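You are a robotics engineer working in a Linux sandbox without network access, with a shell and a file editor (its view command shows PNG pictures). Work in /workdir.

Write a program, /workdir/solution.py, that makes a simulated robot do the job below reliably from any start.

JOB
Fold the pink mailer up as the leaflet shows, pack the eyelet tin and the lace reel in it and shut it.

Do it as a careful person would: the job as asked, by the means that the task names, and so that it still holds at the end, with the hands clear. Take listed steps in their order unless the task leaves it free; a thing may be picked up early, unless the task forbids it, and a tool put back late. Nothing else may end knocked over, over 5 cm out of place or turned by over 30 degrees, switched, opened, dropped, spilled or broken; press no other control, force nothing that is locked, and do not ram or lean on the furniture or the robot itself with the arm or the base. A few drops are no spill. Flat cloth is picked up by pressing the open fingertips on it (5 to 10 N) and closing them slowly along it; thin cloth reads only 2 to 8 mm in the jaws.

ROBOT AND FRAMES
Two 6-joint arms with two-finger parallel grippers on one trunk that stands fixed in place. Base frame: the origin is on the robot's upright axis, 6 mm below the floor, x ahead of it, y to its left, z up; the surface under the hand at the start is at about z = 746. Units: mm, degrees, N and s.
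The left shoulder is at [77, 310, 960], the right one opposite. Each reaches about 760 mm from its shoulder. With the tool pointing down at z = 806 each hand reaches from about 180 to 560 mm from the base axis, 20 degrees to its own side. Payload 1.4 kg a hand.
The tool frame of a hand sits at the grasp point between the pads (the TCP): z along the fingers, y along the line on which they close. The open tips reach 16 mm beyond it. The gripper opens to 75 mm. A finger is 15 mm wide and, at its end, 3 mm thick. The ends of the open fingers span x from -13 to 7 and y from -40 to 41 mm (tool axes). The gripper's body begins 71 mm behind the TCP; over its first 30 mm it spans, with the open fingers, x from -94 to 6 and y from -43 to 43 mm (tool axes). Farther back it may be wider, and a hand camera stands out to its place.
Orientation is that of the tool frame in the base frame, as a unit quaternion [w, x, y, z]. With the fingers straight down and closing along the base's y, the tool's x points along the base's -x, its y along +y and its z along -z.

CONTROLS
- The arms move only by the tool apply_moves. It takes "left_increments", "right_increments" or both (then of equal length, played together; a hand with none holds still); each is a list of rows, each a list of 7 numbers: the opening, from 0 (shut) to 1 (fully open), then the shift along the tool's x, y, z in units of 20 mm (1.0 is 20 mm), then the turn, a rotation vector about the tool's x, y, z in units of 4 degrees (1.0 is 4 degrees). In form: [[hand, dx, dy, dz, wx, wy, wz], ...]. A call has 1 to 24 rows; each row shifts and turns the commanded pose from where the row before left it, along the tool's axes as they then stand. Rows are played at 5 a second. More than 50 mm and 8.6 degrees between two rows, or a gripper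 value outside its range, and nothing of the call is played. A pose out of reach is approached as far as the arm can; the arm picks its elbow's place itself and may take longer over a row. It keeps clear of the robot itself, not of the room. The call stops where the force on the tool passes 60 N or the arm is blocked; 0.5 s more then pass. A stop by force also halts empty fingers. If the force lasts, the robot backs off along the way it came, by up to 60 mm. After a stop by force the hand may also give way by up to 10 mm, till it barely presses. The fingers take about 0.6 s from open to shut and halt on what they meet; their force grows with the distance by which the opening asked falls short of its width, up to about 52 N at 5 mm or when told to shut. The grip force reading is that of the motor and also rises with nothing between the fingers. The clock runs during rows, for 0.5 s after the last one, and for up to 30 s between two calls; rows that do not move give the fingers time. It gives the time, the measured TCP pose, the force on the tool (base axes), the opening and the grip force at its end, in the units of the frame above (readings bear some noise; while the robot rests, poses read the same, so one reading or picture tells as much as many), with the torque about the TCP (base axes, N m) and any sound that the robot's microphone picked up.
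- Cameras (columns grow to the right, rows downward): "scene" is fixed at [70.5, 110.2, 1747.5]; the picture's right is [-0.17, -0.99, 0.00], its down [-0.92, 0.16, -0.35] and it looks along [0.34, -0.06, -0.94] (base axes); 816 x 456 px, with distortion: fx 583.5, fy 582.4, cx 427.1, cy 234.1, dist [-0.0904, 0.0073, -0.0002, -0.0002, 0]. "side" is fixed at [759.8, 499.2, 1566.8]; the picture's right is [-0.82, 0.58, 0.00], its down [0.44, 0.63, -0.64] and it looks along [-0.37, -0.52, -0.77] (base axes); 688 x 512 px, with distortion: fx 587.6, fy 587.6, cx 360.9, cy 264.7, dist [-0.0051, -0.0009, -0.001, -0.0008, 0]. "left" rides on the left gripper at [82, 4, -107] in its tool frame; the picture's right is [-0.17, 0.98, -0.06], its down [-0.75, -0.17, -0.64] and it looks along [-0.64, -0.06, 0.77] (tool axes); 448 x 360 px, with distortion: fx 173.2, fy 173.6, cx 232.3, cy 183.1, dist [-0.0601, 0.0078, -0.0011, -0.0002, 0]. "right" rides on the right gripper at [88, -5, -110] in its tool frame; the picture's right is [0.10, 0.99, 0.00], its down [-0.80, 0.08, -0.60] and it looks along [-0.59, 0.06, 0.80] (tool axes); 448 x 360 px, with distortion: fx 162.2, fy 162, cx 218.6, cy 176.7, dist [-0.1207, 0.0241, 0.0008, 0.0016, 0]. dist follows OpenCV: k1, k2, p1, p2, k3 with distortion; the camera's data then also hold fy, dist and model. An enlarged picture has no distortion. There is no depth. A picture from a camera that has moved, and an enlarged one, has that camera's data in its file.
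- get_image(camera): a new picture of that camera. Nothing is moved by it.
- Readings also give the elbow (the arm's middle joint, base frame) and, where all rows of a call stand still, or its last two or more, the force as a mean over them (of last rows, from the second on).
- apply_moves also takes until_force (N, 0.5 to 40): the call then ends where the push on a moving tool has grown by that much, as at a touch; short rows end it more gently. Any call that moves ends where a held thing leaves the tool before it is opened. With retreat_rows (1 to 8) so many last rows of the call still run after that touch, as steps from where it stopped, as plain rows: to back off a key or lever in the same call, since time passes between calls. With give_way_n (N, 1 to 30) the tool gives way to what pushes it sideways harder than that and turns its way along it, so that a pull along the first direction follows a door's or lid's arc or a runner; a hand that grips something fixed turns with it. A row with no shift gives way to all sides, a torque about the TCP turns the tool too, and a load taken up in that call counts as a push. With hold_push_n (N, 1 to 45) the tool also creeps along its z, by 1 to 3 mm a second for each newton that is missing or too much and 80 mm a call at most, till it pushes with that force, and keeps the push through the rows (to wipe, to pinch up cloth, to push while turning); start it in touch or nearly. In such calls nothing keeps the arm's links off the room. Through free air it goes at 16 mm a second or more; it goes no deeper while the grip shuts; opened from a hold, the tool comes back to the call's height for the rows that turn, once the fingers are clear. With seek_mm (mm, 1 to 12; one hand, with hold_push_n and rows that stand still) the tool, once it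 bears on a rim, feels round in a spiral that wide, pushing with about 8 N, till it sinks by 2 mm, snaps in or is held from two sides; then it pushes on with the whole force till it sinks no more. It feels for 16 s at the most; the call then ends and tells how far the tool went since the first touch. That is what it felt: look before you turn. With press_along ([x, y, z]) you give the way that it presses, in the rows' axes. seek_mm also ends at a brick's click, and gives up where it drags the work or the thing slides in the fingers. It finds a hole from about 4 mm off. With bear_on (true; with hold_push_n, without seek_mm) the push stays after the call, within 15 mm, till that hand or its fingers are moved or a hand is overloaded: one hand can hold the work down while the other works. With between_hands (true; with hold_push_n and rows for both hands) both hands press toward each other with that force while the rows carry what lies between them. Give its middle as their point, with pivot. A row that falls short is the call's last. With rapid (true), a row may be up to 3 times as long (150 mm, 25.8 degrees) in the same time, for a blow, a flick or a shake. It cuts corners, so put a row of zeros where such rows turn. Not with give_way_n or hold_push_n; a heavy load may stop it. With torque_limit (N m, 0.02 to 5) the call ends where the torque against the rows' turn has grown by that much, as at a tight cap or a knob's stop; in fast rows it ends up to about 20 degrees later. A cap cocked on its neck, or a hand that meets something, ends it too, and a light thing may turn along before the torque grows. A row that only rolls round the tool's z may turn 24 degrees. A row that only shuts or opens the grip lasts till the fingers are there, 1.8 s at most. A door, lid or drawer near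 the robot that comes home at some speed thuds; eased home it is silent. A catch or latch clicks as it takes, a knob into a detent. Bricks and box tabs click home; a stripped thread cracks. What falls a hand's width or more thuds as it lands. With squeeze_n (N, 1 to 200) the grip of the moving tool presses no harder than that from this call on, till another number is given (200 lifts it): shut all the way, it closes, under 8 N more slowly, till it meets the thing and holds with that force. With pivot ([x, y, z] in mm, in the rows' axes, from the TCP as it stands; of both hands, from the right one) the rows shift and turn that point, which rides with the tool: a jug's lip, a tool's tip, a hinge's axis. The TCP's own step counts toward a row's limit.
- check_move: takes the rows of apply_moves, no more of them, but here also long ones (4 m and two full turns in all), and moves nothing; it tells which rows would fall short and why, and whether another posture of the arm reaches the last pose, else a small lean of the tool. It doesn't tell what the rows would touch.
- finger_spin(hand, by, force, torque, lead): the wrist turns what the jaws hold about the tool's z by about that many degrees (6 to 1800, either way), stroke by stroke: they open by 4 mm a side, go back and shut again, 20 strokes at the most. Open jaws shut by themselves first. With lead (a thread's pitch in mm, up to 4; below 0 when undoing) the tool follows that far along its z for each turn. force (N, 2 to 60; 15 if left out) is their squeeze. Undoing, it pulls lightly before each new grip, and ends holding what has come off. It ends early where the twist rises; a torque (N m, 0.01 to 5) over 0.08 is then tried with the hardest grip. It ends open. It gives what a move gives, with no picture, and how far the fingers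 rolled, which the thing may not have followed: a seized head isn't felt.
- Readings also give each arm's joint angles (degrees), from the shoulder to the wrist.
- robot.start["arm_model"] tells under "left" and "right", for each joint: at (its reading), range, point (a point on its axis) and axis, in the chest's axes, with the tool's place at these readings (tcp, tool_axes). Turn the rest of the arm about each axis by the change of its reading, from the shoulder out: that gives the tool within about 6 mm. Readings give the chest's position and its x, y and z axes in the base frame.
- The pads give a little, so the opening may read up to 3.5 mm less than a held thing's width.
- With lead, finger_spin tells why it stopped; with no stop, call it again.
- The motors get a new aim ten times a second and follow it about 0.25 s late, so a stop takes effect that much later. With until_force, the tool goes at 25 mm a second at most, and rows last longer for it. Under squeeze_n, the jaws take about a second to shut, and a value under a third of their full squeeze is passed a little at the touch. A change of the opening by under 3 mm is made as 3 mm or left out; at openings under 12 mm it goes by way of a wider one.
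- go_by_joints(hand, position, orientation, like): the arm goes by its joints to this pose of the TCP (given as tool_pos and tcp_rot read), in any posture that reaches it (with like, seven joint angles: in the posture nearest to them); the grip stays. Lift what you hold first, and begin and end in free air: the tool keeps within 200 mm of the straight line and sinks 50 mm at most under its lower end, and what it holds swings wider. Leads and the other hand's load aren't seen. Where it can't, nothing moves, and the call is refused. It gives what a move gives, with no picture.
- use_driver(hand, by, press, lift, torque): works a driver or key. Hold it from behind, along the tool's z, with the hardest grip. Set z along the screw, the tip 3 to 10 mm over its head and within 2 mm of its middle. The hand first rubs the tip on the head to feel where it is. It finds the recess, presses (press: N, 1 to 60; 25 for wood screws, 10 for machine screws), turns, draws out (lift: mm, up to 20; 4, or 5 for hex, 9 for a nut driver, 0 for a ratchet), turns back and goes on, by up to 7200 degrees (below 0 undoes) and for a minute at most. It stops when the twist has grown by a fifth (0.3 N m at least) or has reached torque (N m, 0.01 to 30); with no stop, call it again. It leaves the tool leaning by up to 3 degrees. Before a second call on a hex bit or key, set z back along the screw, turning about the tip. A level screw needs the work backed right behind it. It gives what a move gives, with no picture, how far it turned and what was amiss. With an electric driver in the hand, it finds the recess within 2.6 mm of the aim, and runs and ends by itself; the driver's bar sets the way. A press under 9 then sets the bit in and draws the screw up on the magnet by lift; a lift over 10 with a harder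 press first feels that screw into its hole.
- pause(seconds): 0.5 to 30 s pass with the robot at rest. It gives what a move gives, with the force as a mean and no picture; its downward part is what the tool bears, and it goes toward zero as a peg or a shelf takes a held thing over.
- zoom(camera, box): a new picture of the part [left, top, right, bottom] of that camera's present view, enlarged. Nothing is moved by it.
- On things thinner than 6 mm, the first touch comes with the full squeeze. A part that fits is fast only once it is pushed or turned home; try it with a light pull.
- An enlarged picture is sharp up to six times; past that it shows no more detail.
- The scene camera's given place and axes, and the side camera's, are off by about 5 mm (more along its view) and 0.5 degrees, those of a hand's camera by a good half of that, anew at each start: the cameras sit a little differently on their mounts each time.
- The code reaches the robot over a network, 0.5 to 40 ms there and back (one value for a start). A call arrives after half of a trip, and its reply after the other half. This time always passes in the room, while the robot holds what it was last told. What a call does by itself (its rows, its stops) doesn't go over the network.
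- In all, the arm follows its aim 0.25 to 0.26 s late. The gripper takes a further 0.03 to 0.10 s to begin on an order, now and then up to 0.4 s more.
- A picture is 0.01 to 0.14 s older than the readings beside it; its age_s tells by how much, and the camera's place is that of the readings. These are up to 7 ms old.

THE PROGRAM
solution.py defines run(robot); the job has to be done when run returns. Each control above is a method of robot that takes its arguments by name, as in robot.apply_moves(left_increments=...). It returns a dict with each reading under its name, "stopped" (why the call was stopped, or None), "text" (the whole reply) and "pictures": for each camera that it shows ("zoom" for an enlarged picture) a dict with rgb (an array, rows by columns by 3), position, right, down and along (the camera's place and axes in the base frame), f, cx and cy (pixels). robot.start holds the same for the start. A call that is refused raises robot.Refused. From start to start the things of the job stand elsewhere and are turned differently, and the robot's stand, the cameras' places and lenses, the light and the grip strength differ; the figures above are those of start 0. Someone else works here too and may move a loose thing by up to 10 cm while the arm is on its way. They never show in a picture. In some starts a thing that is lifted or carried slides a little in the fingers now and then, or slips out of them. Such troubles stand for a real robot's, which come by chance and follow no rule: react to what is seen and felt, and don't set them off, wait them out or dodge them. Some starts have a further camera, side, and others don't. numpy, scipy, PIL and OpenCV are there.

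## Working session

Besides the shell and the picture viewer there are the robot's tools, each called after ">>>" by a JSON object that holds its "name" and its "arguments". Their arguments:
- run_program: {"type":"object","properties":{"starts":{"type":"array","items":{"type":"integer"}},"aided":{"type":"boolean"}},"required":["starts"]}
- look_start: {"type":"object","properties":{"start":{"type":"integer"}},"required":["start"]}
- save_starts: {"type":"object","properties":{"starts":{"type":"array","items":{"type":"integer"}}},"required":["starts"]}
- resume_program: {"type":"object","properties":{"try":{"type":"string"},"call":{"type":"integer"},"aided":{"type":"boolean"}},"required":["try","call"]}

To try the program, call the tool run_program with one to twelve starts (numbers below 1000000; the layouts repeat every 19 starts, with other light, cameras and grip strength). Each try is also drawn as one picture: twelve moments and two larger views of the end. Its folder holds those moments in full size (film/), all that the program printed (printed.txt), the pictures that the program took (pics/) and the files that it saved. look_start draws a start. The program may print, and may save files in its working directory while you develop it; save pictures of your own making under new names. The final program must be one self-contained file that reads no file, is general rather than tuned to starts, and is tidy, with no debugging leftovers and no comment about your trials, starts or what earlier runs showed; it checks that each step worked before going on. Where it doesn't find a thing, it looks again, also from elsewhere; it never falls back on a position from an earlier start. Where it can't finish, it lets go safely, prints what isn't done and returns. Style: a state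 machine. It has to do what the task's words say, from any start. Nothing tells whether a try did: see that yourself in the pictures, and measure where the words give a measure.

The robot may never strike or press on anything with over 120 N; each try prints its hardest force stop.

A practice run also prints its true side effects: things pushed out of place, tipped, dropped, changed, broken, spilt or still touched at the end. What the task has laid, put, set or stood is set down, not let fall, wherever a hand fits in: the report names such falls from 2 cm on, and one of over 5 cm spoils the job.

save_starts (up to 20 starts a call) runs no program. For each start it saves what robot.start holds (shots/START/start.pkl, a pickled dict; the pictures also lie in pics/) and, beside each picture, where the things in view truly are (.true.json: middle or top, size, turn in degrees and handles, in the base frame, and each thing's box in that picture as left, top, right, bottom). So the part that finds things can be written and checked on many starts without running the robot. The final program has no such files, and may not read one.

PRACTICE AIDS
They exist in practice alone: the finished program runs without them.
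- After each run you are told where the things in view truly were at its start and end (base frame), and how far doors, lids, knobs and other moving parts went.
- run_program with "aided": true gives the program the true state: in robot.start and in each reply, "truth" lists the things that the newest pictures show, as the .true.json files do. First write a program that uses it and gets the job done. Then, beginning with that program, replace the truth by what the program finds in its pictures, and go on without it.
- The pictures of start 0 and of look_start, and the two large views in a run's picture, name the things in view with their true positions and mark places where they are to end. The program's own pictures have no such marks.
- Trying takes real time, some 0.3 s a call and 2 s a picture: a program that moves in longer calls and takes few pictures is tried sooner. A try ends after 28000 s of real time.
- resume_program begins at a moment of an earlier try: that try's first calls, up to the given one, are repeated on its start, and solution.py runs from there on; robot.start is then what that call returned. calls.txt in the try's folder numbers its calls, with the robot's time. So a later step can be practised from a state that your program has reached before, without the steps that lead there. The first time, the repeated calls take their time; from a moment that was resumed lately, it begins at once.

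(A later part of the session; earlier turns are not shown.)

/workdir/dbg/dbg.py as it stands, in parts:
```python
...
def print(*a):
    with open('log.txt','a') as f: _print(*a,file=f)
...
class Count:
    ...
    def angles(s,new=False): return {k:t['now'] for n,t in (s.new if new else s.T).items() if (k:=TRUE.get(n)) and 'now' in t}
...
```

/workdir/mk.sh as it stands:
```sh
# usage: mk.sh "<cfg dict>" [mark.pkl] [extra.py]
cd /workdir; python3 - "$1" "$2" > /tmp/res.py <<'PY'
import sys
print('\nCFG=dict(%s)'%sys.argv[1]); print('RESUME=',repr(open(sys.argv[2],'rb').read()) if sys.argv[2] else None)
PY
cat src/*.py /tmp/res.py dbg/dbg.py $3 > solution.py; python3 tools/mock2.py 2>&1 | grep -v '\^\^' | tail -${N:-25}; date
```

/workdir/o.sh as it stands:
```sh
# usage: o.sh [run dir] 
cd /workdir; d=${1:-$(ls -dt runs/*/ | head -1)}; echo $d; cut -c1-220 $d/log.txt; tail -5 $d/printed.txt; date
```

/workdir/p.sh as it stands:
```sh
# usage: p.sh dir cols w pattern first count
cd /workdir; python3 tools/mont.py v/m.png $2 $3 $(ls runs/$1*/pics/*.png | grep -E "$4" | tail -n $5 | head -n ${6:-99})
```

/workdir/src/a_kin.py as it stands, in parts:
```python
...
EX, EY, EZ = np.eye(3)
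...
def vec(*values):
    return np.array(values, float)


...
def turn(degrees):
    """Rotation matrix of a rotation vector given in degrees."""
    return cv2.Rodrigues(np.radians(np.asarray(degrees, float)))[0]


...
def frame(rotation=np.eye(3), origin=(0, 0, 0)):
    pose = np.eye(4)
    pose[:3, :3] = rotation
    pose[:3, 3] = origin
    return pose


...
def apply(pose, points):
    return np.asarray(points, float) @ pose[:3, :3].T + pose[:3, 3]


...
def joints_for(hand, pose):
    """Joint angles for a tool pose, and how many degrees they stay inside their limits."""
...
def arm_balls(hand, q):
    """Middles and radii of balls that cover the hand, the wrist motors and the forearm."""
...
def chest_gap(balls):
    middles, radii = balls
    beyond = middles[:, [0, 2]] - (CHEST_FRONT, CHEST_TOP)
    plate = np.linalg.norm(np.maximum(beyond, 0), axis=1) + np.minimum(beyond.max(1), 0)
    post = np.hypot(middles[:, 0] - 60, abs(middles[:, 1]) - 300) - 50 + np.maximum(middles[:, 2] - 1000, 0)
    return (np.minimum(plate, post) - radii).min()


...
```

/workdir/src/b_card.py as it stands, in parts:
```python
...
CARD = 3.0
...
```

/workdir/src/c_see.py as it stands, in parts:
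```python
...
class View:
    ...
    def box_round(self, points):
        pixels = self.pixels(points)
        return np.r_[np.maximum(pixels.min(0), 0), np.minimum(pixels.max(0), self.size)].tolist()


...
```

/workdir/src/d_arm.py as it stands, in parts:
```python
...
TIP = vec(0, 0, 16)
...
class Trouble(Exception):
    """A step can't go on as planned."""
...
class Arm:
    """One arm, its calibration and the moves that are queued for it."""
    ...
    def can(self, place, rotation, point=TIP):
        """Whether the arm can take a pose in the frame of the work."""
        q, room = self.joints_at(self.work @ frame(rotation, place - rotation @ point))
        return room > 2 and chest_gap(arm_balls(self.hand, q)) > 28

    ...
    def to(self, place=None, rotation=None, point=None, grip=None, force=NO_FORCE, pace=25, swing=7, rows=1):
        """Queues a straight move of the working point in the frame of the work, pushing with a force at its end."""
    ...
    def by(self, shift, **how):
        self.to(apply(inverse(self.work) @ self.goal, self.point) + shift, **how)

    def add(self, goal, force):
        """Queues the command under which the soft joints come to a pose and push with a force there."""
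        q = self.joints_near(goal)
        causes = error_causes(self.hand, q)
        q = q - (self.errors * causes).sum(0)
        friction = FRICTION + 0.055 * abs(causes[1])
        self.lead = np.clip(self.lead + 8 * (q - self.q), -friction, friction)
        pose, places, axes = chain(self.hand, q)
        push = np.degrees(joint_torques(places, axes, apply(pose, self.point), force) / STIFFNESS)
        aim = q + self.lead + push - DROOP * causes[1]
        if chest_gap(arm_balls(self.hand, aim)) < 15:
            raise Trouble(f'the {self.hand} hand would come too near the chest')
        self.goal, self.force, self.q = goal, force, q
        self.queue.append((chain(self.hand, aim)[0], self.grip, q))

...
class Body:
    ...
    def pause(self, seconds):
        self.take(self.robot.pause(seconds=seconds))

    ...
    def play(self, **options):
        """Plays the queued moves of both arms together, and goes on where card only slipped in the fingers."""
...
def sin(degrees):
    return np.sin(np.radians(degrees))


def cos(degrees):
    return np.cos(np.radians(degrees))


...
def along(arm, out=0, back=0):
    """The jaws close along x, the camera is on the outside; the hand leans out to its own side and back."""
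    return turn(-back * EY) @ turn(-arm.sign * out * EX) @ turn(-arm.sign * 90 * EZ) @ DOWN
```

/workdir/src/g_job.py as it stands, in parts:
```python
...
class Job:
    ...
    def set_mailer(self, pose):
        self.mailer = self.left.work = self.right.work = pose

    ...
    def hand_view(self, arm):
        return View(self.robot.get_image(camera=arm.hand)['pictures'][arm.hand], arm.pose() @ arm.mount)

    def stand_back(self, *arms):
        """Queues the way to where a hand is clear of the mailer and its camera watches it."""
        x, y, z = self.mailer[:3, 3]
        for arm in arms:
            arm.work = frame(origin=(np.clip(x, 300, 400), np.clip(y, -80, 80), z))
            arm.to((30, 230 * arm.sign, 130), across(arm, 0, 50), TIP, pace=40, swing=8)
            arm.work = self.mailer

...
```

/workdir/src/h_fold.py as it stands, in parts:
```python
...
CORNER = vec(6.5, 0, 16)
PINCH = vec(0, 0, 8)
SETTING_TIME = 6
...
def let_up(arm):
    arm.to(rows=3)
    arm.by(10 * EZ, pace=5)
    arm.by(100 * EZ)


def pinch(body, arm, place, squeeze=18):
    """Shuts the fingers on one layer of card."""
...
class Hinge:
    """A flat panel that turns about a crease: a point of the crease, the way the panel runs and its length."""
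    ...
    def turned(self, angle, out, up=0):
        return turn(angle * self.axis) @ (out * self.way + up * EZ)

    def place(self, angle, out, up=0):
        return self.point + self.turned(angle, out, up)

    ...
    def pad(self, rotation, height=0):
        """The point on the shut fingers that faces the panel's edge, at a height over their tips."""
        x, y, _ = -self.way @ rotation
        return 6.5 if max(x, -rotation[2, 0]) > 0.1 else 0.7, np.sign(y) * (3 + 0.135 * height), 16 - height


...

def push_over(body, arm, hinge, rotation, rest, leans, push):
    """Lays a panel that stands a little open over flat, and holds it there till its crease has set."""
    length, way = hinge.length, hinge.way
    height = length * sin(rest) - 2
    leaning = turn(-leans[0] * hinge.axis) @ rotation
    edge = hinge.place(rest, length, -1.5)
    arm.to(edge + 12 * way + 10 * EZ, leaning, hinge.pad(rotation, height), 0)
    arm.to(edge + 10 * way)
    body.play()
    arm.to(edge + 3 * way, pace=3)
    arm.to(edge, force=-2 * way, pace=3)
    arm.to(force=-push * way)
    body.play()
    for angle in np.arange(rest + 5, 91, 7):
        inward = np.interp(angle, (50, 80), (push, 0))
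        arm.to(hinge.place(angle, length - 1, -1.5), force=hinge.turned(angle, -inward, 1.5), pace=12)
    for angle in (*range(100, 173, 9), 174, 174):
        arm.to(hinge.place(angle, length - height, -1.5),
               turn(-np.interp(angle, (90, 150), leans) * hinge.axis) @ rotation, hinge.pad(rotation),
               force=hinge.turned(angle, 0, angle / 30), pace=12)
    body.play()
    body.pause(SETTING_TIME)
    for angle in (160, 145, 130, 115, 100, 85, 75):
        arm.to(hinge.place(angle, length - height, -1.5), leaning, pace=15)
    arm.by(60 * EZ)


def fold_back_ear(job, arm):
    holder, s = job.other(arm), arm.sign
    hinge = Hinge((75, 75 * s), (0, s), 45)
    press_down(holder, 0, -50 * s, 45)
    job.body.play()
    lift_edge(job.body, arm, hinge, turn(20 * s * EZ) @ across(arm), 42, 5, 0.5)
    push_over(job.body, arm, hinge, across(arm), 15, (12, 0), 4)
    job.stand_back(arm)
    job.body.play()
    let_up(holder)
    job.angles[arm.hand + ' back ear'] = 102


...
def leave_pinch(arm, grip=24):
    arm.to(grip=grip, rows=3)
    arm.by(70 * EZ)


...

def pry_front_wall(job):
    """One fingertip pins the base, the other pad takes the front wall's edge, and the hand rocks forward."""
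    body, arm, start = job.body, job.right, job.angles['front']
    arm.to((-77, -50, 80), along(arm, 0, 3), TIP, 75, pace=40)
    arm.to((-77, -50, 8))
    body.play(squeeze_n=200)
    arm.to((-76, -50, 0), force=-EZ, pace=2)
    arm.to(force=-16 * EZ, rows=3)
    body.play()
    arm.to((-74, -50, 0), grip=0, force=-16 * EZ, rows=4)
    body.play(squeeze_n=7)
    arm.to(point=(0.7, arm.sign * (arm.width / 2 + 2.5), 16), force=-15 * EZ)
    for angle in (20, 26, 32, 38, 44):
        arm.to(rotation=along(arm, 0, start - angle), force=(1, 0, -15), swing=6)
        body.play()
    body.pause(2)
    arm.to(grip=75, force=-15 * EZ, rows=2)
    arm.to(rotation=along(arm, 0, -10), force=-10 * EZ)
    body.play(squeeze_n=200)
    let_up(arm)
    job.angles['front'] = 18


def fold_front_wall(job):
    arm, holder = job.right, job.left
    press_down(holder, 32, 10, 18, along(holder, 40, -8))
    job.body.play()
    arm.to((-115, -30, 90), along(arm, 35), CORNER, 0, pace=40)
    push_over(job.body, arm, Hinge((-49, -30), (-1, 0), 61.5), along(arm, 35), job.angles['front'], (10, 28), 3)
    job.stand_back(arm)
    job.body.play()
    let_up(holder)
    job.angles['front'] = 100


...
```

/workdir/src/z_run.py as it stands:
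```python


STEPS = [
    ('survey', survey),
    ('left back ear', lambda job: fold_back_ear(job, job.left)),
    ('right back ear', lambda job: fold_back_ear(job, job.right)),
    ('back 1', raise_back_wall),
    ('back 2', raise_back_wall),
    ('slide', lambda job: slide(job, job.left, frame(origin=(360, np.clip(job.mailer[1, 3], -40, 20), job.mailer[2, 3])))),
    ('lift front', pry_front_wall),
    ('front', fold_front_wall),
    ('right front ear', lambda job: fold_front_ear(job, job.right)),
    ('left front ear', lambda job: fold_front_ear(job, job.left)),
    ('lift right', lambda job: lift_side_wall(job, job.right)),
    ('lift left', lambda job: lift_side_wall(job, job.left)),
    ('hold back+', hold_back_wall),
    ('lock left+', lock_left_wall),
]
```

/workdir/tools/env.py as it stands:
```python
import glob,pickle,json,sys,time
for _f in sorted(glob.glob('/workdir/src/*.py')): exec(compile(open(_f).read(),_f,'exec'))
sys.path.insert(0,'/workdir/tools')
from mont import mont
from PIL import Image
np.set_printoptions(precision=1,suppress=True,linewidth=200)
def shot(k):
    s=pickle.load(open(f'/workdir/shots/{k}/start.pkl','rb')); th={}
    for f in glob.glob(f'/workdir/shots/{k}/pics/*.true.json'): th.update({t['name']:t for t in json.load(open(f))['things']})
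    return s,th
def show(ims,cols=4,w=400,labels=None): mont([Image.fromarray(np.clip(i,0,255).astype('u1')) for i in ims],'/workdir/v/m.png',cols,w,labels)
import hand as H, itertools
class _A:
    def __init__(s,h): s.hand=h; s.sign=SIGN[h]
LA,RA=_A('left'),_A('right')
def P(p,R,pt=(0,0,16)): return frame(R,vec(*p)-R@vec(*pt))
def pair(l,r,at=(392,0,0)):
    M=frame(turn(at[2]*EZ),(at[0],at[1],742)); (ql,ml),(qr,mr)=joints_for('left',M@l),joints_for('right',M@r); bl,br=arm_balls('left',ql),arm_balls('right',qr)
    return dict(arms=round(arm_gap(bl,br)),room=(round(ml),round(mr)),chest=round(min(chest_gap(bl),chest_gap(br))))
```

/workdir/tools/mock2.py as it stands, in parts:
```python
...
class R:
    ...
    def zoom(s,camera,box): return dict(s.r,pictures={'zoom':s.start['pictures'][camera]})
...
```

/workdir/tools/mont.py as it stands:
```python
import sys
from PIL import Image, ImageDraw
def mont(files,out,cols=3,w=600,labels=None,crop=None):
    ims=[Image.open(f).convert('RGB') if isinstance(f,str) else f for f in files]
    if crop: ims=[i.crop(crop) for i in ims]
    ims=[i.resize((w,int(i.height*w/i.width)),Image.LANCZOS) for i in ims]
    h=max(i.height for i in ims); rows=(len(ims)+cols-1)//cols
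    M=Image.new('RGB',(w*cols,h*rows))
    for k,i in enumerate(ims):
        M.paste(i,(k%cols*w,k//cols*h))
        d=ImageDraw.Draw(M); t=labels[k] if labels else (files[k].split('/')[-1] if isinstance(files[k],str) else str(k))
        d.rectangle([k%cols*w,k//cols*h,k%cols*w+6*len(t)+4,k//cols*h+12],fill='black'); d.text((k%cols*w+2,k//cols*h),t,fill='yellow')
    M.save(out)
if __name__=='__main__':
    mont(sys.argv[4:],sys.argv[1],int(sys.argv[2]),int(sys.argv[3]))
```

>>> {"name": "resume_program", "arguments": {"try": "045_start0", "call": 110, "aided": true}}

```text
start 0: the program ran to its end; ended at 254 s after 37 calls; force stops 0; side effects: mailer is still touched; picture: runs/050_start0/film.png
truly, at the start (base frame, mm): pink mailer middle [334.0, -16.0, 748.0], turned -101.0 degrees; eyelet tin middle [511.0, 215.0, 754.0], turned -42.0 degrees; pink mailer inside top [338.0, -17.0, 749.0], turned -101.0 degrees; lace reel middle [435.0, -224.0, 755.0], turned 5.0 degrees; spacer strip middle [227.0, 436.0, 759.0], turned 12.0 degrees; board rest middle [239.0, 494.0, 752.0], turned -6.0 degrees; spacer strip middle [240.0, 534.0, 759.0], turned -12.0 degrees; spacer strip middle [237.0, 389.0, 759.0], turned 12.0 degrees; pink mailer right inner wall middle [301.0, -189.0, 748.0], turned to -0.0 degrees (shut 90.0, open 0.0); pink mailer right wall top middle [307.0, -157.0, 748.0], turned to -0.0 degrees (shut 90.0, open 0.0); spacer strip middle [178.0, 485.0, 755.0], turned -26.0 degrees; pink mailer right back ear middle [393.0, -126.0, 748.0], turned to 0.0 degrees (shut 90.0, open 0.0); pink mailer right outer wall middle [314.0, -124.0, 748.0], turned to -0.0 degrees (shut 90.0, open 0.0); book back board middle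 [359.0, 513.0, 769.0], turned -78.0 degrees; spacer strip middle [197.0, 577.0, 756.0], turned 12.0 degrees; pink mailer right lid wing middle [472.0, -134.0, 748.0], turned to 0.0 degrees (shut 90.0, open 0.0)
truly, at the end (base frame, mm): pink mailer middle [370.0, -21.0, 748.0], turned -95.0 degrees; eyelet tin middle [511.0, 215.0, 754.0], turned -42.0 degrees; pink mailer inside top [374.0, -21.0, 749.0], turned -95.0 degrees; lace reel middle [435.0, -224.0, 755.0], turned 5.0 degrees; pink mailer back wall middle [443.0, -27.0, 766.0], turned to 36.0 degrees (shut 90.0, open 0.0); pink mailer left back ear middle [436.0, 44.0, 782.0], turned to 102.2 degrees (shut 90.0, open 0.0); pink mailer front wall middle [291.0, -14.0, 750.0], turned to 4.7 degrees (shut 90.0, open 0.0); pink mailer right front ear middle [284.0, -110.0, 750.0], turned to 0.0 degrees (shut 90.0, open 0.0); pink mailer right back ear middle [423.0, -101.0, 782.0], turned to 89.9 degrees (shut 90.0, open 0.0); pink mailer left outer wall middle [380.0, 88.0, 748.0], turned to 0.2 degrees (shut 90.0, open 0.0); pink mailer lid middle [506.0, -33.0, 812.0], turned to 0.1 degrees (shut 90.0, open 0.0); pink mailer left lid wing middle [514.0, 56.0, 812.0], turned to 0.0 degrees (shut 90.0, open 0.0); pink mailer left wall top middle [383.0, 121.0, 748.0], turned to 0.0 degrees (shut 90.0, open 0.0); pink mailer right outer wall middle [360.0, -129.0, 748.0], turned to 0.0 degrees (shut 90.0, open 0.0); pink mailer left front ear middle [301.0, 82.0, 750.0], turned to 0.0 degrees (shut 90.0, open 0.0); pink mailer right lid wing middle [498.0, -122.0, 812.0], turned to 0.0 degrees (shut 90.0, open 0.0)
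truly, parts that move: pink mailer right inner wall turns from 90 (shut) to 0 (open) degrees: -0 at the start, -0 to -0 on the way, -0 at the end; pink mailer right wall top turns from 90 (shut) to 0 (open) degrees: -0 at the start, -0 to -0 on the way, -0 at the end; pink mailer right back ear turns from 90 (shut) to 0 (open) degrees: 0 at the start, 0 to 102.3 on the way, 89.9 at the end; pink mailer right outer wall turns from 90 (shut) to 0 (open) degrees: -0 at the start, -0 to -0 on the way, 0 at the end; pink mailer right lid wing turns from 90 (shut) to 0 (open) degrees: 0 at the start, 0 to 0 on the way, 0 at the end; pink mailer left inner wall turns from 90 (shut) to 0 (open) degrees: -0 at the start, -0 to -0 on the way, 0 at the end; pink mailer left wall top turns from 90 (shut) to 0 (open) degrees: -0 at the start, -0 to -0 on the way, 0 at the end; pink mailer left outer wall turns from 90 (shut) to 0 (open) degrees: 0 at the start, 0 to 0.2 on the way, 0.2 at the end
```

```bash
cd /workdir && sh o.sh
```

```text
runs/050_start0/
MARK 110 slide t=203
     == look 118 [ 2. -2.  0.] -4  
MARK 118 lift front t=218
  pry_front_wa r goal [-77. -50.   8.] off [ 0.2  0.9 -0.3] w 74.9
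     ==  120 [0. 0. 0.] 0  back=36 rbe=90
  pry_front_wa r goal [-76. -50.  -0.] off [-2.4 -0.5 -1.4] w 74.6
     ==  122 [0. 0. 0.] 0  back=36 rbe=90
  pry_front_wa r goal [-74. -50.  -0.] off [-4.6 -1.  -1.5] w 65.9
     ==  124 [-1. -0.  0.] 0  back=36 rbe=90
  pry_front_wa r goal [-38.6 -50.7   1.9] off [ 1.   1.1 -5.3] w 50.6
     ==  126 [-1. -0.  0.] 0  front=5 back=36 rbe=90
  pry_front_wa r goal [-38.6 -50.7   1.9] off [ 4.4  1.8 -9.1] w 36.8
     ==  128 [-2. -0.  0.] 0  front=5 back=36 lbe=102 rbe=90
  pry_front_wa r goal [-38.6 -50.7   1.9] off [  7.9   3.1 -14.5] w 19.5
     ==  130 [-5.  1.  0.] 0  front=5 back=36 lbe=102 rbe=90
  pry_front_wa r goal [-38.6 -50.7   1.9] off [ 12.9   4.9 -23.2] w 0.0
     ==  132 [-5.  2.  0.] 0  front=5 back=36 lbe=102 rbe=90
  pry_front_wa r goal [-38.6 -50.7   1.9] off [ 11.6   5.1 -26.3] w 0.0
     ==  134 [-5.  2.  0.] 0  front=5 back=36 lbe=102 rbe=90
  pry_front_wa r goal [-38.6 -50.7   1.9] off [-6.8 -3.9 -0.9] w 74.6
     ==  137 [9. 2. 0.] -1  front=5 back=36 rbe=90
     == look 141 [10.  3.  0.] -1  
MARK 141 front t=242
  fold_front_w l goal [32.  10.   1.5] off [-0.   4.4 -1.6] w 17.6
     ==  144 [0. 0. 0.] 0  front=5 back=36 lbe=102 rbe=90
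  TEXT 145 ["right hand out of reach, approached as far as the arm can: row 17 (row 17: the arm would meet the robot's body; short by 5.0 mm and 1.0 degrees)"]
TROUBLE an arm fell short of its aim 17.9 0.0 [('fold_front_wall', "push_over(job.body, arm, Hinge((-49, -30), (-1, 0), 61.5), along(arm, 35), job.angles['fro"), ('push_over', 'body.play()')]
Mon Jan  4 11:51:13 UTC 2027
```

```bash
cd /workdir && cat > tools/t14.py <<'E'
from env import *
d=pickle.load(open('/workdir/runs/050_start0/mark_141.pkl','rb')); a=Arm.__new__(Arm); a.__dict__.update(d['arms']['right'])
h=Hinge((-49,-30),(-1,0),61.5); rot=along(a,35)
a.to((-115,-30,90),rot,CORNER,0,pace=40)
e=h.place(5,61.5,-1.5); a.to(e+12*h.way+10*EZ,turn(-10*h.axis)@rot,h.pad(rot,3),0); a.to(e+10*h.way)
print(len(a.queue),a.errors[0],a.stand[:3,3])
for aim,g,q in a.queue[-3:]:
    b=arm_balls('right',joints_for('right',aim)[0]); print(chest_gap(b))
print(np.c_[b[0],b[1]])
E
python3 tools/t14.py; cat tools/hand.py; cat exp/carve.py | head -40
```

```text
18 [0.4 0.2 0.4 1.7 2.6 1.3] [25.3 -8.1 -2.5]
34.02471886250742
21.137000164609745
23.55212185762494
[[ 234.1  -25.2  763.3    7. ]
 [ 230.4  -29.7  784.9   17. ]
 [ 225.7  -35.8  811.6   28. ]
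 [ 212.2  -66.   884.5   30. ]
 [ 207.7  -83.3  906.    30. ]
 [ 219.  -169.1  807.2   21. ]
 [ 215.4 -147.8  836.5   12. ]
 [ 213.4 -120.4  858.1   12. ]
 [ 240.9  -66.   838.5   26. ]
 [ 199.6  -63.7  831.8   26. ]
 [ 237.6  -20.5  874.3   26. ]
 [ 196.2  -18.2  867.6   26. ]
 [ 203.5  -99.6  926.3   36. ]
 [ 221.9  -73.8  950.7   38. ]
 [ 238.1  -51.3  972.1   38. ]
 [ 177.2 -136.3  984.9   42. ]
 [ 164.7 -153.7 1030.5   32. ]
 [ 152.3 -171.1 1076.2   32. ]
 [ 139.8 -188.5 1121.9   32. ]]
import sys; sys.path.insert(0,'/workdir/src')
from a_kin import *
exec(open('/workdir/src/b_card.py').read())
def hand_points(w,step=5,wrist=True):
    P=[]
    for z in np.r_[np.arange(16,-64,-step),-64]:
        x0=np.interp(-z,[-16,-5,34,46,53],[-5,-13,-50,-70,-93]); t=np.interp(-z,[-16,10,53],[3,6.5,24])
        for x in np.linspace(x0,6.5,int((6.5-x0)/step)+2):
            for s in (1,-1): P+=[(x,s*w/2,z),(x,s*(w/2+t),z)] if x>-52 else [(x,s*min(w/2+8,41),z)]
    for z in (-64,-88):
        for x in np.linspace(-94,7,int(100/step/2)+1):
            for y in np.linspace(-41,41,int(80/step/2)+1): P.append((x,y,z))
    for z in np.arange(-88,-190,-step*2):
        for a in np.arange(0,6.28,.4): P.append((-44+29*np.cos(a),29*np.sin(a),z))
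    for d in np.ndindex(2,2,2): P.append(vec(85,0,-115)+(np.array(d)*2-1)*14)
    for t in np.linspace(0,1,8):
        for y in (-12,12): P.append((1-t)*vec(-15,y,-125)+t*vec(75,y,-130))
    return np.array(P,float)
def poly_dist(P,O):
    """distance of points to a slab"""
    a=O[:,:2]; b=np.roll(a,-1,0); p=P[:,None,:2]; t=np.clip(((p-a)*(b-a)).sum(-1)/((b-a)**2).sum(-1),0,1)
    d=np.linalg.norm(p-a-t[...,None]*(b-a),axis=-1).min(1)
    with np.errstate(all='ignore'): ins=(((a[:,1]>p[...,1])!=(b[:,1]>p[...,1]))&(p[...,0]<(b[:,0]-a[:,0])*(p[...,1]-a[:,1])/(b[:,1]-a[:,1])+a[:,0])).sum(1)%2==1
    return np.hypot(d*~ins,P[:,2])-1.5
_hp={}
def gaps(pose,w,angles,skip=(),tip=8,lim=12):
    if w not in _hp: _hp[w]=hand_points(w,4)
    L=_hp[w]; P=apply(pose,L); o={}; pp=panel_poses(angles)
    for n,(par,_,_,O) in PANELS.items():
        k=L[:,2]<(-30 if n in skip else tip); d=poly_dist(apply(inverse(pp[n]),P[k]),O); 
        if d.min()<lim: o[n]=round(d.min())
    o['low']=round(P[L[:,2]<-45,2].min())
    return o
def reach(h,pose,places=((350,0,0),(430,0,0),(380,80,15),(380,-80,-15))):
    o=[]
    for x,y,a in places:
        q,m=joints_for(h,frame(turn(a*EZ),(x,y,742))@pose); o.append((round(m),round(min(99,chest_gap(arm_balls(h,q))))))
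    return o
def sind(a): return np.sin(np.radians(a))
def cosd(a): return np.cos(np.radians(a))
def aim(z,x):
    z=unit(z); x=unit(np.array(x,float)-z*(z@x)); return np.column_stack([x,np.cross(z,x),z])
def S(h,t,lean=0):
    s=SIGN[h]; return turn(-lean*EY)@aim([0,-s*sind(t),-cosd(t)],[0,s,0])
def T(h,t,side=0):
    s=SIGN[h]; return turn(-s*side*EX)@aim([sind(t),0,-cosd(t)],[-1,0,0])
def at(p,R,pt=(0,0,16)): return frame(R,np.array(p,float)-R@vec(*pt))
def run(robot):
    G=Rig2(robot); rng=np.random.default_rng(2); data=[]
    fixed={c:G.zoom(c,p=apply(M0,[70,0,0]),half=210) for c in ('scene','side')}
    h='right'; k=0; G.mv(g={h:0},right=[G.goal[h]])
    views=[]
    for c in ('scene','side'):
        v=unit(apply(inverse(M0),robot.start['pictures'][c]['position']))
        for az in range(0,360,15):
            best=None
            for sp in range(0,360,10):
                for el in (0,10,-10):
                    R=turn(v*sp)@aim(np.cross(v,EX),v)@turn(EY*el)@turn(EZ*az)
                    T=frame(R,vec(20,0,0)+v*130-R@vec(-30,0,-40)); m=joints_for(h,MB[h]@T)[1]
                    if min(apply(T,p)[2] for p in ([88,0,-110],[-44,0,-170],[-44,0,-240]))<60: continue
                    m=min(m,15)-abs(el)*.3
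                    if m>5 and(best is None or m>best[0]): best=(m,T)
            if best: views.append((c,az,best[1]))
    print([(c,a) for c,a,_ in views])
    while views:
        q0=joints_for(h,MB[h]@G.goal[h])[0]
        i=int(np.argmin([abs(joints_for(h,MB[h]@v[2])[0]-q0).max() for v in views])); c,az,T=views.pop(i); q1=joints_for(h,MB[h]@T)[0]
        path=[tipat((1-t)*apply(G.goal[h],TIP)+t*apply(T,TIP)+[0,0,40*np.sin(np.pi*t)],(inverse(MB[h])@chain(h,q0+(q1-q0)*t)[0])[:3,:3]) for t in np.linspace(0,1,7)[1:]]
        G.mv(right=path,hold=1); print(c,az,G.tip(h)-apply(T,TIP))
        data.append((c,az,G.true(h),G.zoom(c,p=apply(M0@T,[-30,0,-40]),half=85)))
    pickle.dump((fixed,data),open('carve.pkl','wb'))
```

```bash
cd /workdir
cat > x/f2.py <<'E'
def pry(job,squeeze,press,ext):
    body, arm, start = job.body, job.right, job.angles['front']
    arm.to((-77, -50, 80), along(arm, 0, 3), TIP, 75, pace=40)
    arm.to((-77, -50, 8))
    job.left.to((-110,30,25),along(job.left,55),TIP,70)
    body.play(squeeze_n=200)
    arm.to((-76, -50, 0), force=-EZ, pace=2)
    arm.to(force=-24 * EZ, rows=3)
    body.play()
    job.robot.trace=('right',)
    arm.to((-74, -50, 0), grip=0, force=-24 * EZ, rows=4)
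    body.play(squeeze_n=6)
    arm.to(point=(0.7, arm.sign * (arm.width / 2 + 2.5), 16), force=(ext,0,-press)); body.play()
    for angle in (6,12,18, 24, 30, 36):
        arm.to(rotation=along(arm, 0, start - angle), force=(ext, 0, -press), swing=6)
        body.play(squeeze_n=squeeze)
        v=job.hand_view(job.left); job.robot.zoom(camera='left',box=v.box_round(apply(job.mailer,[(-125,-50,-8),(-80,-50,40)])))
        if arm.width<55: break
    raise Trouble('end')
STEPS[6]=('lift front',lambda job:pry(job,10,21,4))
E
N=8 sh mk.sh "last='lift front'" runs/050_start0/mark_118.pkl x/f2.py
```

```text
lift front
  warn [('pry', 1117)] {'arms': -20, 'l low': -4}
  warn [('pry', 1120)] {'arms': -17}
  warn [('pry', 1123)] {'arms': -17}
  warn [('pry', 1124)] {'arms': -17}
  warn [('pry', 1127)] {'arms': -15}
TROUBLE end 70.0 0.0 [('pry', "raise Trouble('end')")]
mock time 9
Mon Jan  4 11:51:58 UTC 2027
```

```bash
cd /workdir && sed -i 's/job.left.to((-110,30,25),along(job.left,55),TIP,70)/job.left.to((-100,90,30),along(job.left,50),TIP,70)/' x/f2.py; N=8 sh mk.sh "last='lift front'" runs/050_start0/mark_118.pkl x/f2.py
```

```text
lift front
TROUBLE end 70.0 0.0 [('pry', "raise Trouble('end')")]
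mock time 9
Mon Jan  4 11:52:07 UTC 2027
```

>>> {"name": "resume_program", "arguments": {"try": "050_start0", "call": 118, "aided": true}}

```text
start 0: the program ran to its end; ended at 230 s after 14 calls; force stops 0; side effects: mailer is still touched; picture: runs/051_start0/film.png
truly, at the start (base frame, mm): pink mailer middle [334.0, -16.0, 748.0], turned -101.0 degrees; eyelet tin middle [511.0, 215.0, 754.0], turned -42.0 degrees; pink mailer inside top [338.0, -17.0, 749.0], turned -101.0 degrees; lace reel middle [435.0, -224.0, 755.0], turned 5.0 degrees; spacer strip middle [227.0, 436.0, 759.0], turned 12.0 degrees; board rest middle [239.0, 494.0, 752.0], turned -6.0 degrees; spacer strip middle [240.0, 534.0, 759.0], turned -12.0 degrees; spacer strip middle [237.0, 389.0, 759.0], turned 12.0 degrees; pink mailer right inner wall middle [301.0, -189.0, 748.0], turned to -0.0 degrees (shut 90.0, open 0.0); pink mailer right wall top middle [307.0, -157.0, 748.0], turned to -0.0 degrees (shut 90.0, open 0.0); spacer strip middle [178.0, 485.0, 755.0], turned -26.0 degrees; pink mailer right back ear middle [393.0, -126.0, 748.0], turned to 0.0 degrees (shut 90.0, open 0.0); pink mailer right outer wall middle [314.0, -124.0, 748.0], turned to -0.0 degrees (shut 90.0, open 0.0); book back board middle [359.0, 513.0, 769.0], turned -78.0 degrees; spacer strip middle [197.0, 577.0, 756.0], turned 12.0 degrees; pink mailer right lid wing middle [472.0, -134.0, 748.0], turned to 0.0 degrees (shut 90.0, open 0.0)
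truly, at the end (base frame, mm): pink mailer middle [369.0, -22.0, 748.0], turned -93.0 degrees; eyelet tin middle [511.0, 215.0, 754.0], turned -42.0 degrees; pink mailer inside top [373.0, -22.0, 749.0], turned -93.0 degrees; lace reel middle [435.0, -224.0, 755.0], turned 5.0 degrees; pink mailer left front ear middle [296.0, 79.0, 748.0], turned to 0.0 degrees (shut 90.0, open 0.0); pink mailer right front ear middle [286.0, -114.0, 748.0], turned to 0.0 degrees (shut 90.0, open 0.0); pink mailer front wall middle [290.0, -18.0, 748.0], turned to 0.0 degrees (shut 90.0, open 0.0); pink mailer right outer wall middle [363.0, -131.0, 748.0], turned to 0.0 degrees (shut 90.0, open 0.0); pink mailer left outer wall middle [374.0, 87.0, 748.0], turned to 0.1 degrees (shut 90.0, open 0.0); pink mailer right wall top middle [361.0, -164.0, 748.0], turned to -0.0 degrees (shut 90.0, open 0.0); pink mailer left wall top middle [376.0, 121.0, 748.0], turned to 0.0 degrees (shut 90.0, open 0.0); pink mailer right back ear middle [424.0, -100.0, 782.0], turned to 89.9 degrees (shut 90.0, open 0.0); pink mailer left inner wall middle [378.0, 154.0, 748.0], turned to 0.0 degrees (shut 90.0, open 0.0); pink mailer right inner wall middle [359.0, -197.0, 748.0], turned to -0.0 degrees (shut 90.0, open 0.0); pink mailer back wall middle [442.0, -26.0, 766.0], turned to 36.3 degrees (shut 90.0, open 0.0); pink mailer left back ear middle [432.0, 45.0, 782.0], turned to 102.2 degrees (shut 90.0, open 0.0)
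truly, parts that move: pink mailer right inner wall turns from 90 (shut) to 0 (open) degrees: -0 at the start, -0 to -0 on the way, -0 at the end; pink mailer right wall top turns from 90 (shut) to 0 (open) degrees: -0 at the start, -0 to -0 on the way, -0 at the end; pink mailer right back ear turns from 90 (shut) to 0 (open) degrees: 0 at the start, 0 to 89.9 on the way, 89.9 at the end; pink mailer right outer wall turns from 90 (shut) to 0 (open) degrees: -0 at the start, -0 to -0 on the way, 0 at the end; pink mailer right lid wing turns from 90 (shut) to 0 (open) degrees: 0 at the start, 0 to 0 on the way, 0 at the end; pink mailer left inner wall turns from 90 (shut) to 0 (open) degrees: -0 at the start, -0 to -0 on the way, 0 at the end; pink mailer left wall top turns from 90 (shut) to 0 (open) degrees: -0 at the start, -0 to -0 on the way, 0 at the end; pink mailer left outer wall turns from 90 (shut) to 0 (open) degrees: 0 at the start, 0 to 0.1 on the way, 0.1 at the end
```

```bash
cd /workdir && sh o.sh; sh p.sh 051 3 400 zoom 6
```

```text
runs/051_start0/
MARK 118 lift front t=218
  pry r goal [-74. -50.  -0.] off [-4.5 -1.6 -2.4] w 69.8
     ==  122 [-2. -0.  0.] 0  back=36 lbe=102 rbe=90
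  pry r goal [-36.7 -50.7   2. ] off [-3.6 -2.4 -2.7] w 67.8
     ==  124 [-2. -0.  0.] 0  back=36 lbe=102 rbe=90
  pry r goal [-36.7 -50.7   2. ] off [ 4.8 -1.5 -3.3] w 65.0
     ==  126 [ 6. -1.  0.] 1  front=7 back=36 lbe=102 rbe=90
  pry r goal [-36.7 -50.7   2. ] off [13.9 -0.2 -4.9] w 48.6
     ==  130 [9. 1. 0.] 1  back=36 lbe=102 rbe=90
TROUBLE end 69.8 48.6 [('pry', "raise Trouble('end')")]
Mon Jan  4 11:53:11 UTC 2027
```

View /workdir/v/m.png

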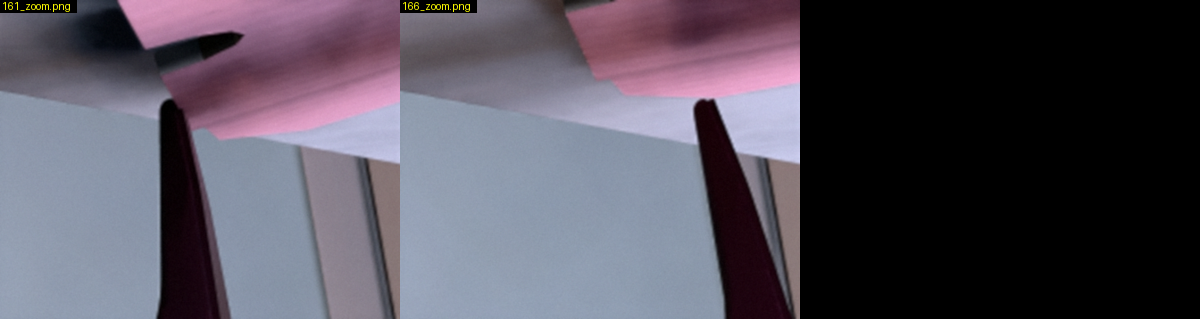

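```bash
cd /workdir
python3 - <<'E'
p='src/h_fold.py'; s=open(p).read()
a=s.index("def pry_front_wall"); b=s.index("def fold_front_wall")
s=s[:a]+'''def tip_on_lid(job, arm):
    """Presses the back wall flat, so that the base rocks up off the table."""
    hinge, start = Hinge((49, 15 * arm.sign), (1, 0), 61), job.angles['back']
    arm.to(hinge.place(start, 50, 12) + 60 * EZ, along(arm, 38), CORNER + 16 * arm.sign * EY, 29, pace=40)
    arm.to(hinge.place(start, 50, 12))
    for angle in np.linspace(start, 0, 9):
        arm.to(hinge.place(angle, 50, CARD / 2), pace=6)
    arm.to(force=-10 * EZ, rows=2)


def raise_front_wall(job):
    """Takes the front wall in the air, and keeps it up while the base comes down again."""
    body, arm, holder = job.body, job.right, job.left

    def hold(base, wall, out=42):
        return vec(49 - 98 * cos(base) - out * cos(wall), 36 * arm.sign, 98 * sin(base) + out * sin(wall))

    tip_on_lid(job, holder)
    body.play()
    start, steep = job.angles['back'], 60
    rotation = along(arm, 35, 90 - steep)
    arm.to(hold(start, start) + 55 * vec(-cos(steep), 0, sin(steep)), rotation, PINCH, 60, pace=40)
    arm.to(hold(start, start), pace=15)
    body.play(squeeze_n=200)
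    for angle in np.linspace(start, steep, 5):
        arm.to(hold(angle, angle), grip=np.interp(angle, (start, steep), (60, 20)))
    pinch(body, arm, None, 22)
    let_up(holder)
    job.stand_back(holder)
    body.play()
    for share in np.linspace(0, 1, 12):
        wall = steep + share * (95 - steep)
        arm.to(hold(steep * (1 - share), wall), along(arm, 35, 90 - wall), force=-3 * share * EZ)
    body.play()
    body.pause(3)
    arm.to(hold(0, 65), along(arm, 35, 25))
    leave_pinch(arm, 40)
    job.angles['front'] = 55


'''+s[b:]
s=s.replace('''    arm.to(grip=grip, rows=3)
    arm.by(70 * EZ)''','''    arm.to(grip=grip, rows=3)
    arm.by(-45 * arm.goal[:3, 2] @ arm.work[:3, :3])
    arm.by(40 * EZ)''')
s=s.replace("arm.to((-115, -30, 90), along(arm, 35), CORNER, 0, pace=40)","arm.to((-100, -30, 100), along(arm, 35), CORNER, 0, pace=40)").replace("(10, 28), 3)","(0, 28), 2)")
s=s.replace("height = length * sin(rest) - 2","height = min(length * sin(rest) - 2, 12)")
open(p,'w').write(s)
p='src/z_run.py'; s=open(p).read()
s=s.replace("pry_front_wall","raise_front_wall").replace("(360,","(340,")
open(p,'w').write(s)
p='src/d_arm.py'; s=open(p).read()
s=s.replace("aim)) < 15:","aim)) < 20:").replace("q)) > 28","q)) > 36")
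open(p,'w').write(s)
p='tools/mock2.py'; s=open(p).read()
s=s.replace("qa))-18","qa))-30")
open(p,'w').write(s)
E
N=28 sh mk.sh "trace=['lift front','front'],last='front',first='lift front',cams=('own','side')" runs/045_start0/mark_110.pkl
```

```text
lift front
  warn [('raise_front_wall', 877)] {'l lid': -1, 'l back': -1, 'l left back ear': 2}
  warn [('raise_front_wall', 888)] {'l back': -1, 'l lid': -1, 'l left back ear': 2}
  warn [('look', 661)] {'r chest': -5, 'r front': -1}
front
  warn [('fold_front_wall', 902)] {'l left back ear': 2}
  warn [('fold_front_wall', 904), ('push_over', 771)] {'r chest': 3}
  warn [('fold_front_wall', 906)] {'arms': -16}
  warn [('look', 661)] {'l left back ear': 2}
right front ear
mock time 66
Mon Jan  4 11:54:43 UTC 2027
```

```bash
cd /workdir && python3 - <<'E'
p='src/h_fold.py'; s=open(p).read()
s=s.replace('''    body.pause(3)
    arm.to(hold(0, 65), along(arm, 35, 25))
    leave_pinch(arm, 40)''','''    job.set_mailer(frame(origin=(380, -20, job.mailer[2, 3])))
    arm.to(hold(0, 95), along(arm, 35, -5), pace=8, swing=2)
    body.play()
    arm.to(hold(0, 78), along(arm, 35, 12))
    leave_pinch(arm, 50)''')
a=s.index("def push_over"); b=s.index("def fold_back_ear")
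s=s[:a]+'''def push_over(body, arm, hinge, rotation, rest, leans, push):
    """Lays a panel that stands a little open over flat, and holds it there till its crease has set."""
    def leaning(angle):
        return turn(-np.interp(angle, (90, 150), leans) * hinge.axis) @ rotation

    length, way = hinge.length, hinge.way
    height = min(length * sin(rest) - 2, 12)
    edge = hinge.place(rest, length, -1.5)
    arm.to(edge + 12 * way + 10 * EZ, leaning(0), hinge.pad(rotation, height), 0)
    arm.to(edge + 10 * way)
    body.play()
    arm.to(edge + 3 * way, pace=3)
    arm.to(edge, force=-2 * way, pace=3)
    arm.to(force=-push * way)
    body.play()
    for angle in np.arange(rest + 5, 91, 7):
        inward = np.interp(angle, (50, 80), (push, 0))
        arm.to(hinge.place(angle, length - 1, -1.5), force=hinge.turned(angle, -inward, 1.5), pace=12)
    for angle in (*range(100, 173, 9), 174, 174):
        arm.to(hinge.place(angle, length - height, -1.5), leaning(angle), hinge.pad(rotation),
               force=hinge.turned(angle, 0, angle / 30), pace=12)
    body.play()
    body.pause(SETTING_TIME)
    for angle in (160, 145, 130, 115, 100, 85, 75):
        arm.to(hinge.place(angle, length - height, -1.5), leaning(angle), pace=15)
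    arm.by(60 * EZ)


'''+s[b:]
open(p,'w').write(s)
E
N=28 sh mk.sh "trace=['lift front','front','right front ear'],last='right front ear',first='lift front',cams=('side',)" runs/045_start0/mark_110.pkl
```

```text
lift front
  warn [('raise_front_wall', 878)] {'l lid': -1, 'l back': -1, 'l left back ear': 2}
  warn [('raise_front_wall', 889)] {'l back': -1, 'l lid': -1, 'l left back ear': 2}
  warn [('look', 661)] {'r front': 0}
front
  warn [('fold_front_wall', 905)] {'l left back ear': 2}
  warn [('look', 661)] {'l left back ear': 2}
right front ear
  warn [('fold_front_ear', 960), ('hold_front_wall', 922), ('pinch', 706)] {'l front': 1}
  warn [('fold_front_ear', 960), ('hold_front_wall', 924)] {'l front': 1}
  warn [('fold_front_ear', 961), ('sweep_flat', 943)] {'r right front ear': -1}
  warn [('fold_front_ear', 961), ('sweep_flat', 949)] {'r front': -1, 'r right front ear': -1}
left front ear
mock time 100
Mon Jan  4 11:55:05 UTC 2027
```

>>> {"name": "resume_program", "arguments": {"try": "045_start0", "call": 110, "aided": true}}

```text
start 0: the program ran to its end; ended at 280 s after 39 calls; force stops 0; side effects: none; picture: runs/052_start0/film.png
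truly, at the start (base frame, mm): pink mailer middle [334.0, -16.0, 748.0], turned -101.0 degrees; eyelet tin middle [511.0, 215.0, 754.0], turned -42.0 degrees; pink mailer inside top [338.0, -17.0, 749.0], turned -101.0 degrees; lace reel middle [435.0, -224.0, 755.0], turned 5.0 degrees; spacer strip middle [227.0, 436.0, 759.0], turned 12.0 degrees; board rest middle [239.0, 494.0, 752.0], turned -6.0 degrees; spacer strip middle [240.0, 534.0, 759.0], turned -12.0 degrees; spacer strip middle [237.0, 389.0, 759.0], turned 12.0 degrees; pink mailer right inner wall middle [301.0, -189.0, 748.0], turned to -0.0 degrees (shut 90.0, open 0.0); pink mailer right wall top middle [307.0, -157.0, 748.0], turned to -0.0 degrees (shut 90.0, open 0.0); spacer strip middle [178.0, 485.0, 755.0], turned -26.0 degrees; pink mailer right back ear middle [393.0, -126.0, 748.0], turned to 0.0 degrees (shut 90.0, open 0.0); pink mailer right outer wall middle [314.0, -124.0, 748.0], turned to -0.0 degrees (shut 90.0, open 0.0); book back board middle [359.0, 513.0, 769.0], turned -78.0 degrees; spacer strip middle [197.0, 577.0, 756.0], turned 12.0 degrees; pink mailer right lid wing middle [472.0, -134.0, 748.0], turned to 0.0 degrees (shut 90.0, open 0.0)
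truly, at the end (base frame, mm): pink mailer middle [443.0, -27.0, 748.0], turned -107.0 degrees; eyelet tin middle [511.0, 215.0, 754.0], turned -42.0 degrees; pink mailer inside top [447.0, -28.0, 749.0], turned -107.0 degrees; lace reel middle [460.0, -229.0, 755.0], turned 3.0 degrees; pink mailer front wall middle [373.0, -6.0, 766.0], turned to 38.2 degrees (shut 90.0, open 0.0); pink mailer left front ear middle [402.0, 86.0, 766.0], turned to 0.0 degrees (shut 90.0, open 0.0); pink mailer left outer wall middle [474.0, 77.0, 748.0], turned to 0.1 degrees (shut 90.0, open 0.0); pink mailer right front ear middle [347.0, -99.0, 766.0], turned to 0.0 degrees (shut 90.0, open 0.0); pink mailer right inner wall middle [393.0, -195.0, 748.0], turned to -0.0 degrees (shut 90.0, open 0.0); pink mailer left wall top middle [484.0, 110.0, 748.0], turned to -0.1 degrees (shut 90.0, open 0.0); pink mailer right wall top middle [402.0, -164.0, 748.0], turned to -0.0 degrees (shut 90.0, open 0.0); pink mailer left back ear middle [521.0, 24.0, 782.0], turned to 100.7 degrees (shut 90.0, open 0.0); pink mailer right lid wing middle [548.0, -151.0, 812.0], turned to 0.0 degrees (shut 90.0, open 0.0); pink mailer left inner wall middle [493.0, 141.0, 748.0], turned to -0.0 degrees (shut 90.0, open 0.0); pink mailer right back ear middle [479.0, -116.0, 782.0], turned to 89.9 degrees (shut 90.0, open 0.0); pink mailer right outer wall middle [412.0, -131.0, 748.0], turned to 0.0 degrees (shut 90.0, open 0.0)
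truly, parts that move: pink mailer right inner wall turns from 90 (shut) to 0 (open) degrees: -0 at the start, -0 to -0 on the way, -0 at the end; pink mailer right wall top turns from 90 (shut) to 0 (open) degrees: -0 at the start, -0 to -0 on the way, -0 at the end; pink mailer right back ear turns from 90 (shut) to 0 (open) degrees: 0 at the start, 0 to 89.9 on the way, 89.9 at the end; pink mailer right outer wall turns from 90 (shut) to 0 (open) degrees: -0 at the start, -0 to 0.4 on the way, 0 at the end; pink mailer right lid wing turns from 90 (shut) to 0 (open) degrees: 0 at the start, 0 to 0 on the way, 0 at the end; pink mailer left inner wall turns from 90 (shut) to 0 (open) degrees: -0 at the start, -0 to -0 on the way, -0 at the end; pink mailer left wall top turns from 90 (shut) to 0 (open) degrees: -0 at the start, -0.1 to -0 on the way, -0.1 at the end; pink mailer left outer wall turns from 90 (shut) to 0 (open) degrees: 0 at the start, 0 to 0.3 on the way, 0.1 at the end
```

```bash
cd /workdir && sh o.sh; sh p.sh 052 5 300 zoom 25
```

```text
runs/052_start0/
MARK 110 lift front t=203
  raise_front_ l goal [99.  15.   1.5] off [-0.3  1.  -2. ] w 28.8
     ==  113 [11.  0. 30.] 0 37 back=36 lbe=102 rbe=90
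  raise_front_ r goal [-63.5 -36.   83.3] off [-0.9  1.4  2.3] w 60.5
     ==  115 [11.  0. 30.] 0 37 back=36 lbe=102 rbe=90
  pinch r goal [-21.  -36.  121.2] off [-3.2 -0.5 -0.3] w 2.9
     ==  117 [24. -0. 41.] 0 57 front=3 back=57 lbe=102 rbe=90
  raise_front_ l goal [-17.3 231.3 130. ] off [ 2.5 -0.1  1.3] w 28.8
     ==  120 [24. -0. 42.] 0 57 front=4 back=56 rbe=90
  raise_front_ r goal [-45.3 -36.   41.8] off [2.9 2.7 1.3] w 2.9
     ==  122 [5. 3. 0.] 0  front=93 back=38 lbe=102 rbe=90
  raise_front_ r goal [-45.3 -36.   41.8] off [1.6 2.7 3.4] w 2.9
     ==  124 [2. 4. 1.] 0 1 front=93 back=37 lbe=102 rbe=90
     == look 128 [11.  3.  0.] -2  rbe=90
MARK 128 front t=237
  fold_front_w l goal [32.  10.   1.5] off [ 0.1  4.7 -1.7] w 17.6
     ==  131 [0. 0. 0.] 0  front=49 back=37 lbe=102 rbe=90
  push_over r goal [-57.4 -30.   61.5] off [-3.1 -0.8 -1.5] w 0.0
     ==  133 [0. 0. 0.] 0  front=49 back=37 lbe=102 rbe=90
  push_over r goal [-47.4 -30.   61.5] off [8.8 3.8 4.7] w 0.0
     ==  135 [0. 0. 0.] 0  front=49 back=37 lbe=102 rbe=90
  push_over r goal [  0.1 -30.    6.7] off [ -7.6 -14.   -4.7] w 0.0
     ==  137 [6. 2. 0.] -2  front=49 back=37 lbe=101 rbe=90
  fold_front_w r goal [  36.8 -229.   130. ] off [-0.9 -0.2 -1.9] w 0.0
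     ==  141 [6. 2. 0.] -2  front=49 back=37 lbe=101 rbe=90
     == look 145 [5. 1. 0.] -2  rbe=90
MARK 145 right front ear t=271
  hold_front_w l goal [-78.4  40.   30.1] off [2.1 2.2 0.8] w 33.9
     ==  147 [0. 0. 0.] 0  front=49 back=37 lbe=101 rbe=90
  pinch l goal [-48.3  40.   41. ] off [1.7 0.6 1.1] w 0.0
     ==  149 [ 50. -11.   0.] -13  front=38 lbe=101 rbe=90
TROUBLE the left fingers missed the card 0.0 0.0 [('fold_front_ear', 'hold_front_wall(job, holder)'), ('hold_front_wall', 'pinch(job.body, arm, None)'), ('pinch', "raise Trouble(f'the {arm.hand} fingers missed the card')
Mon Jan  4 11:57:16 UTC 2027
```

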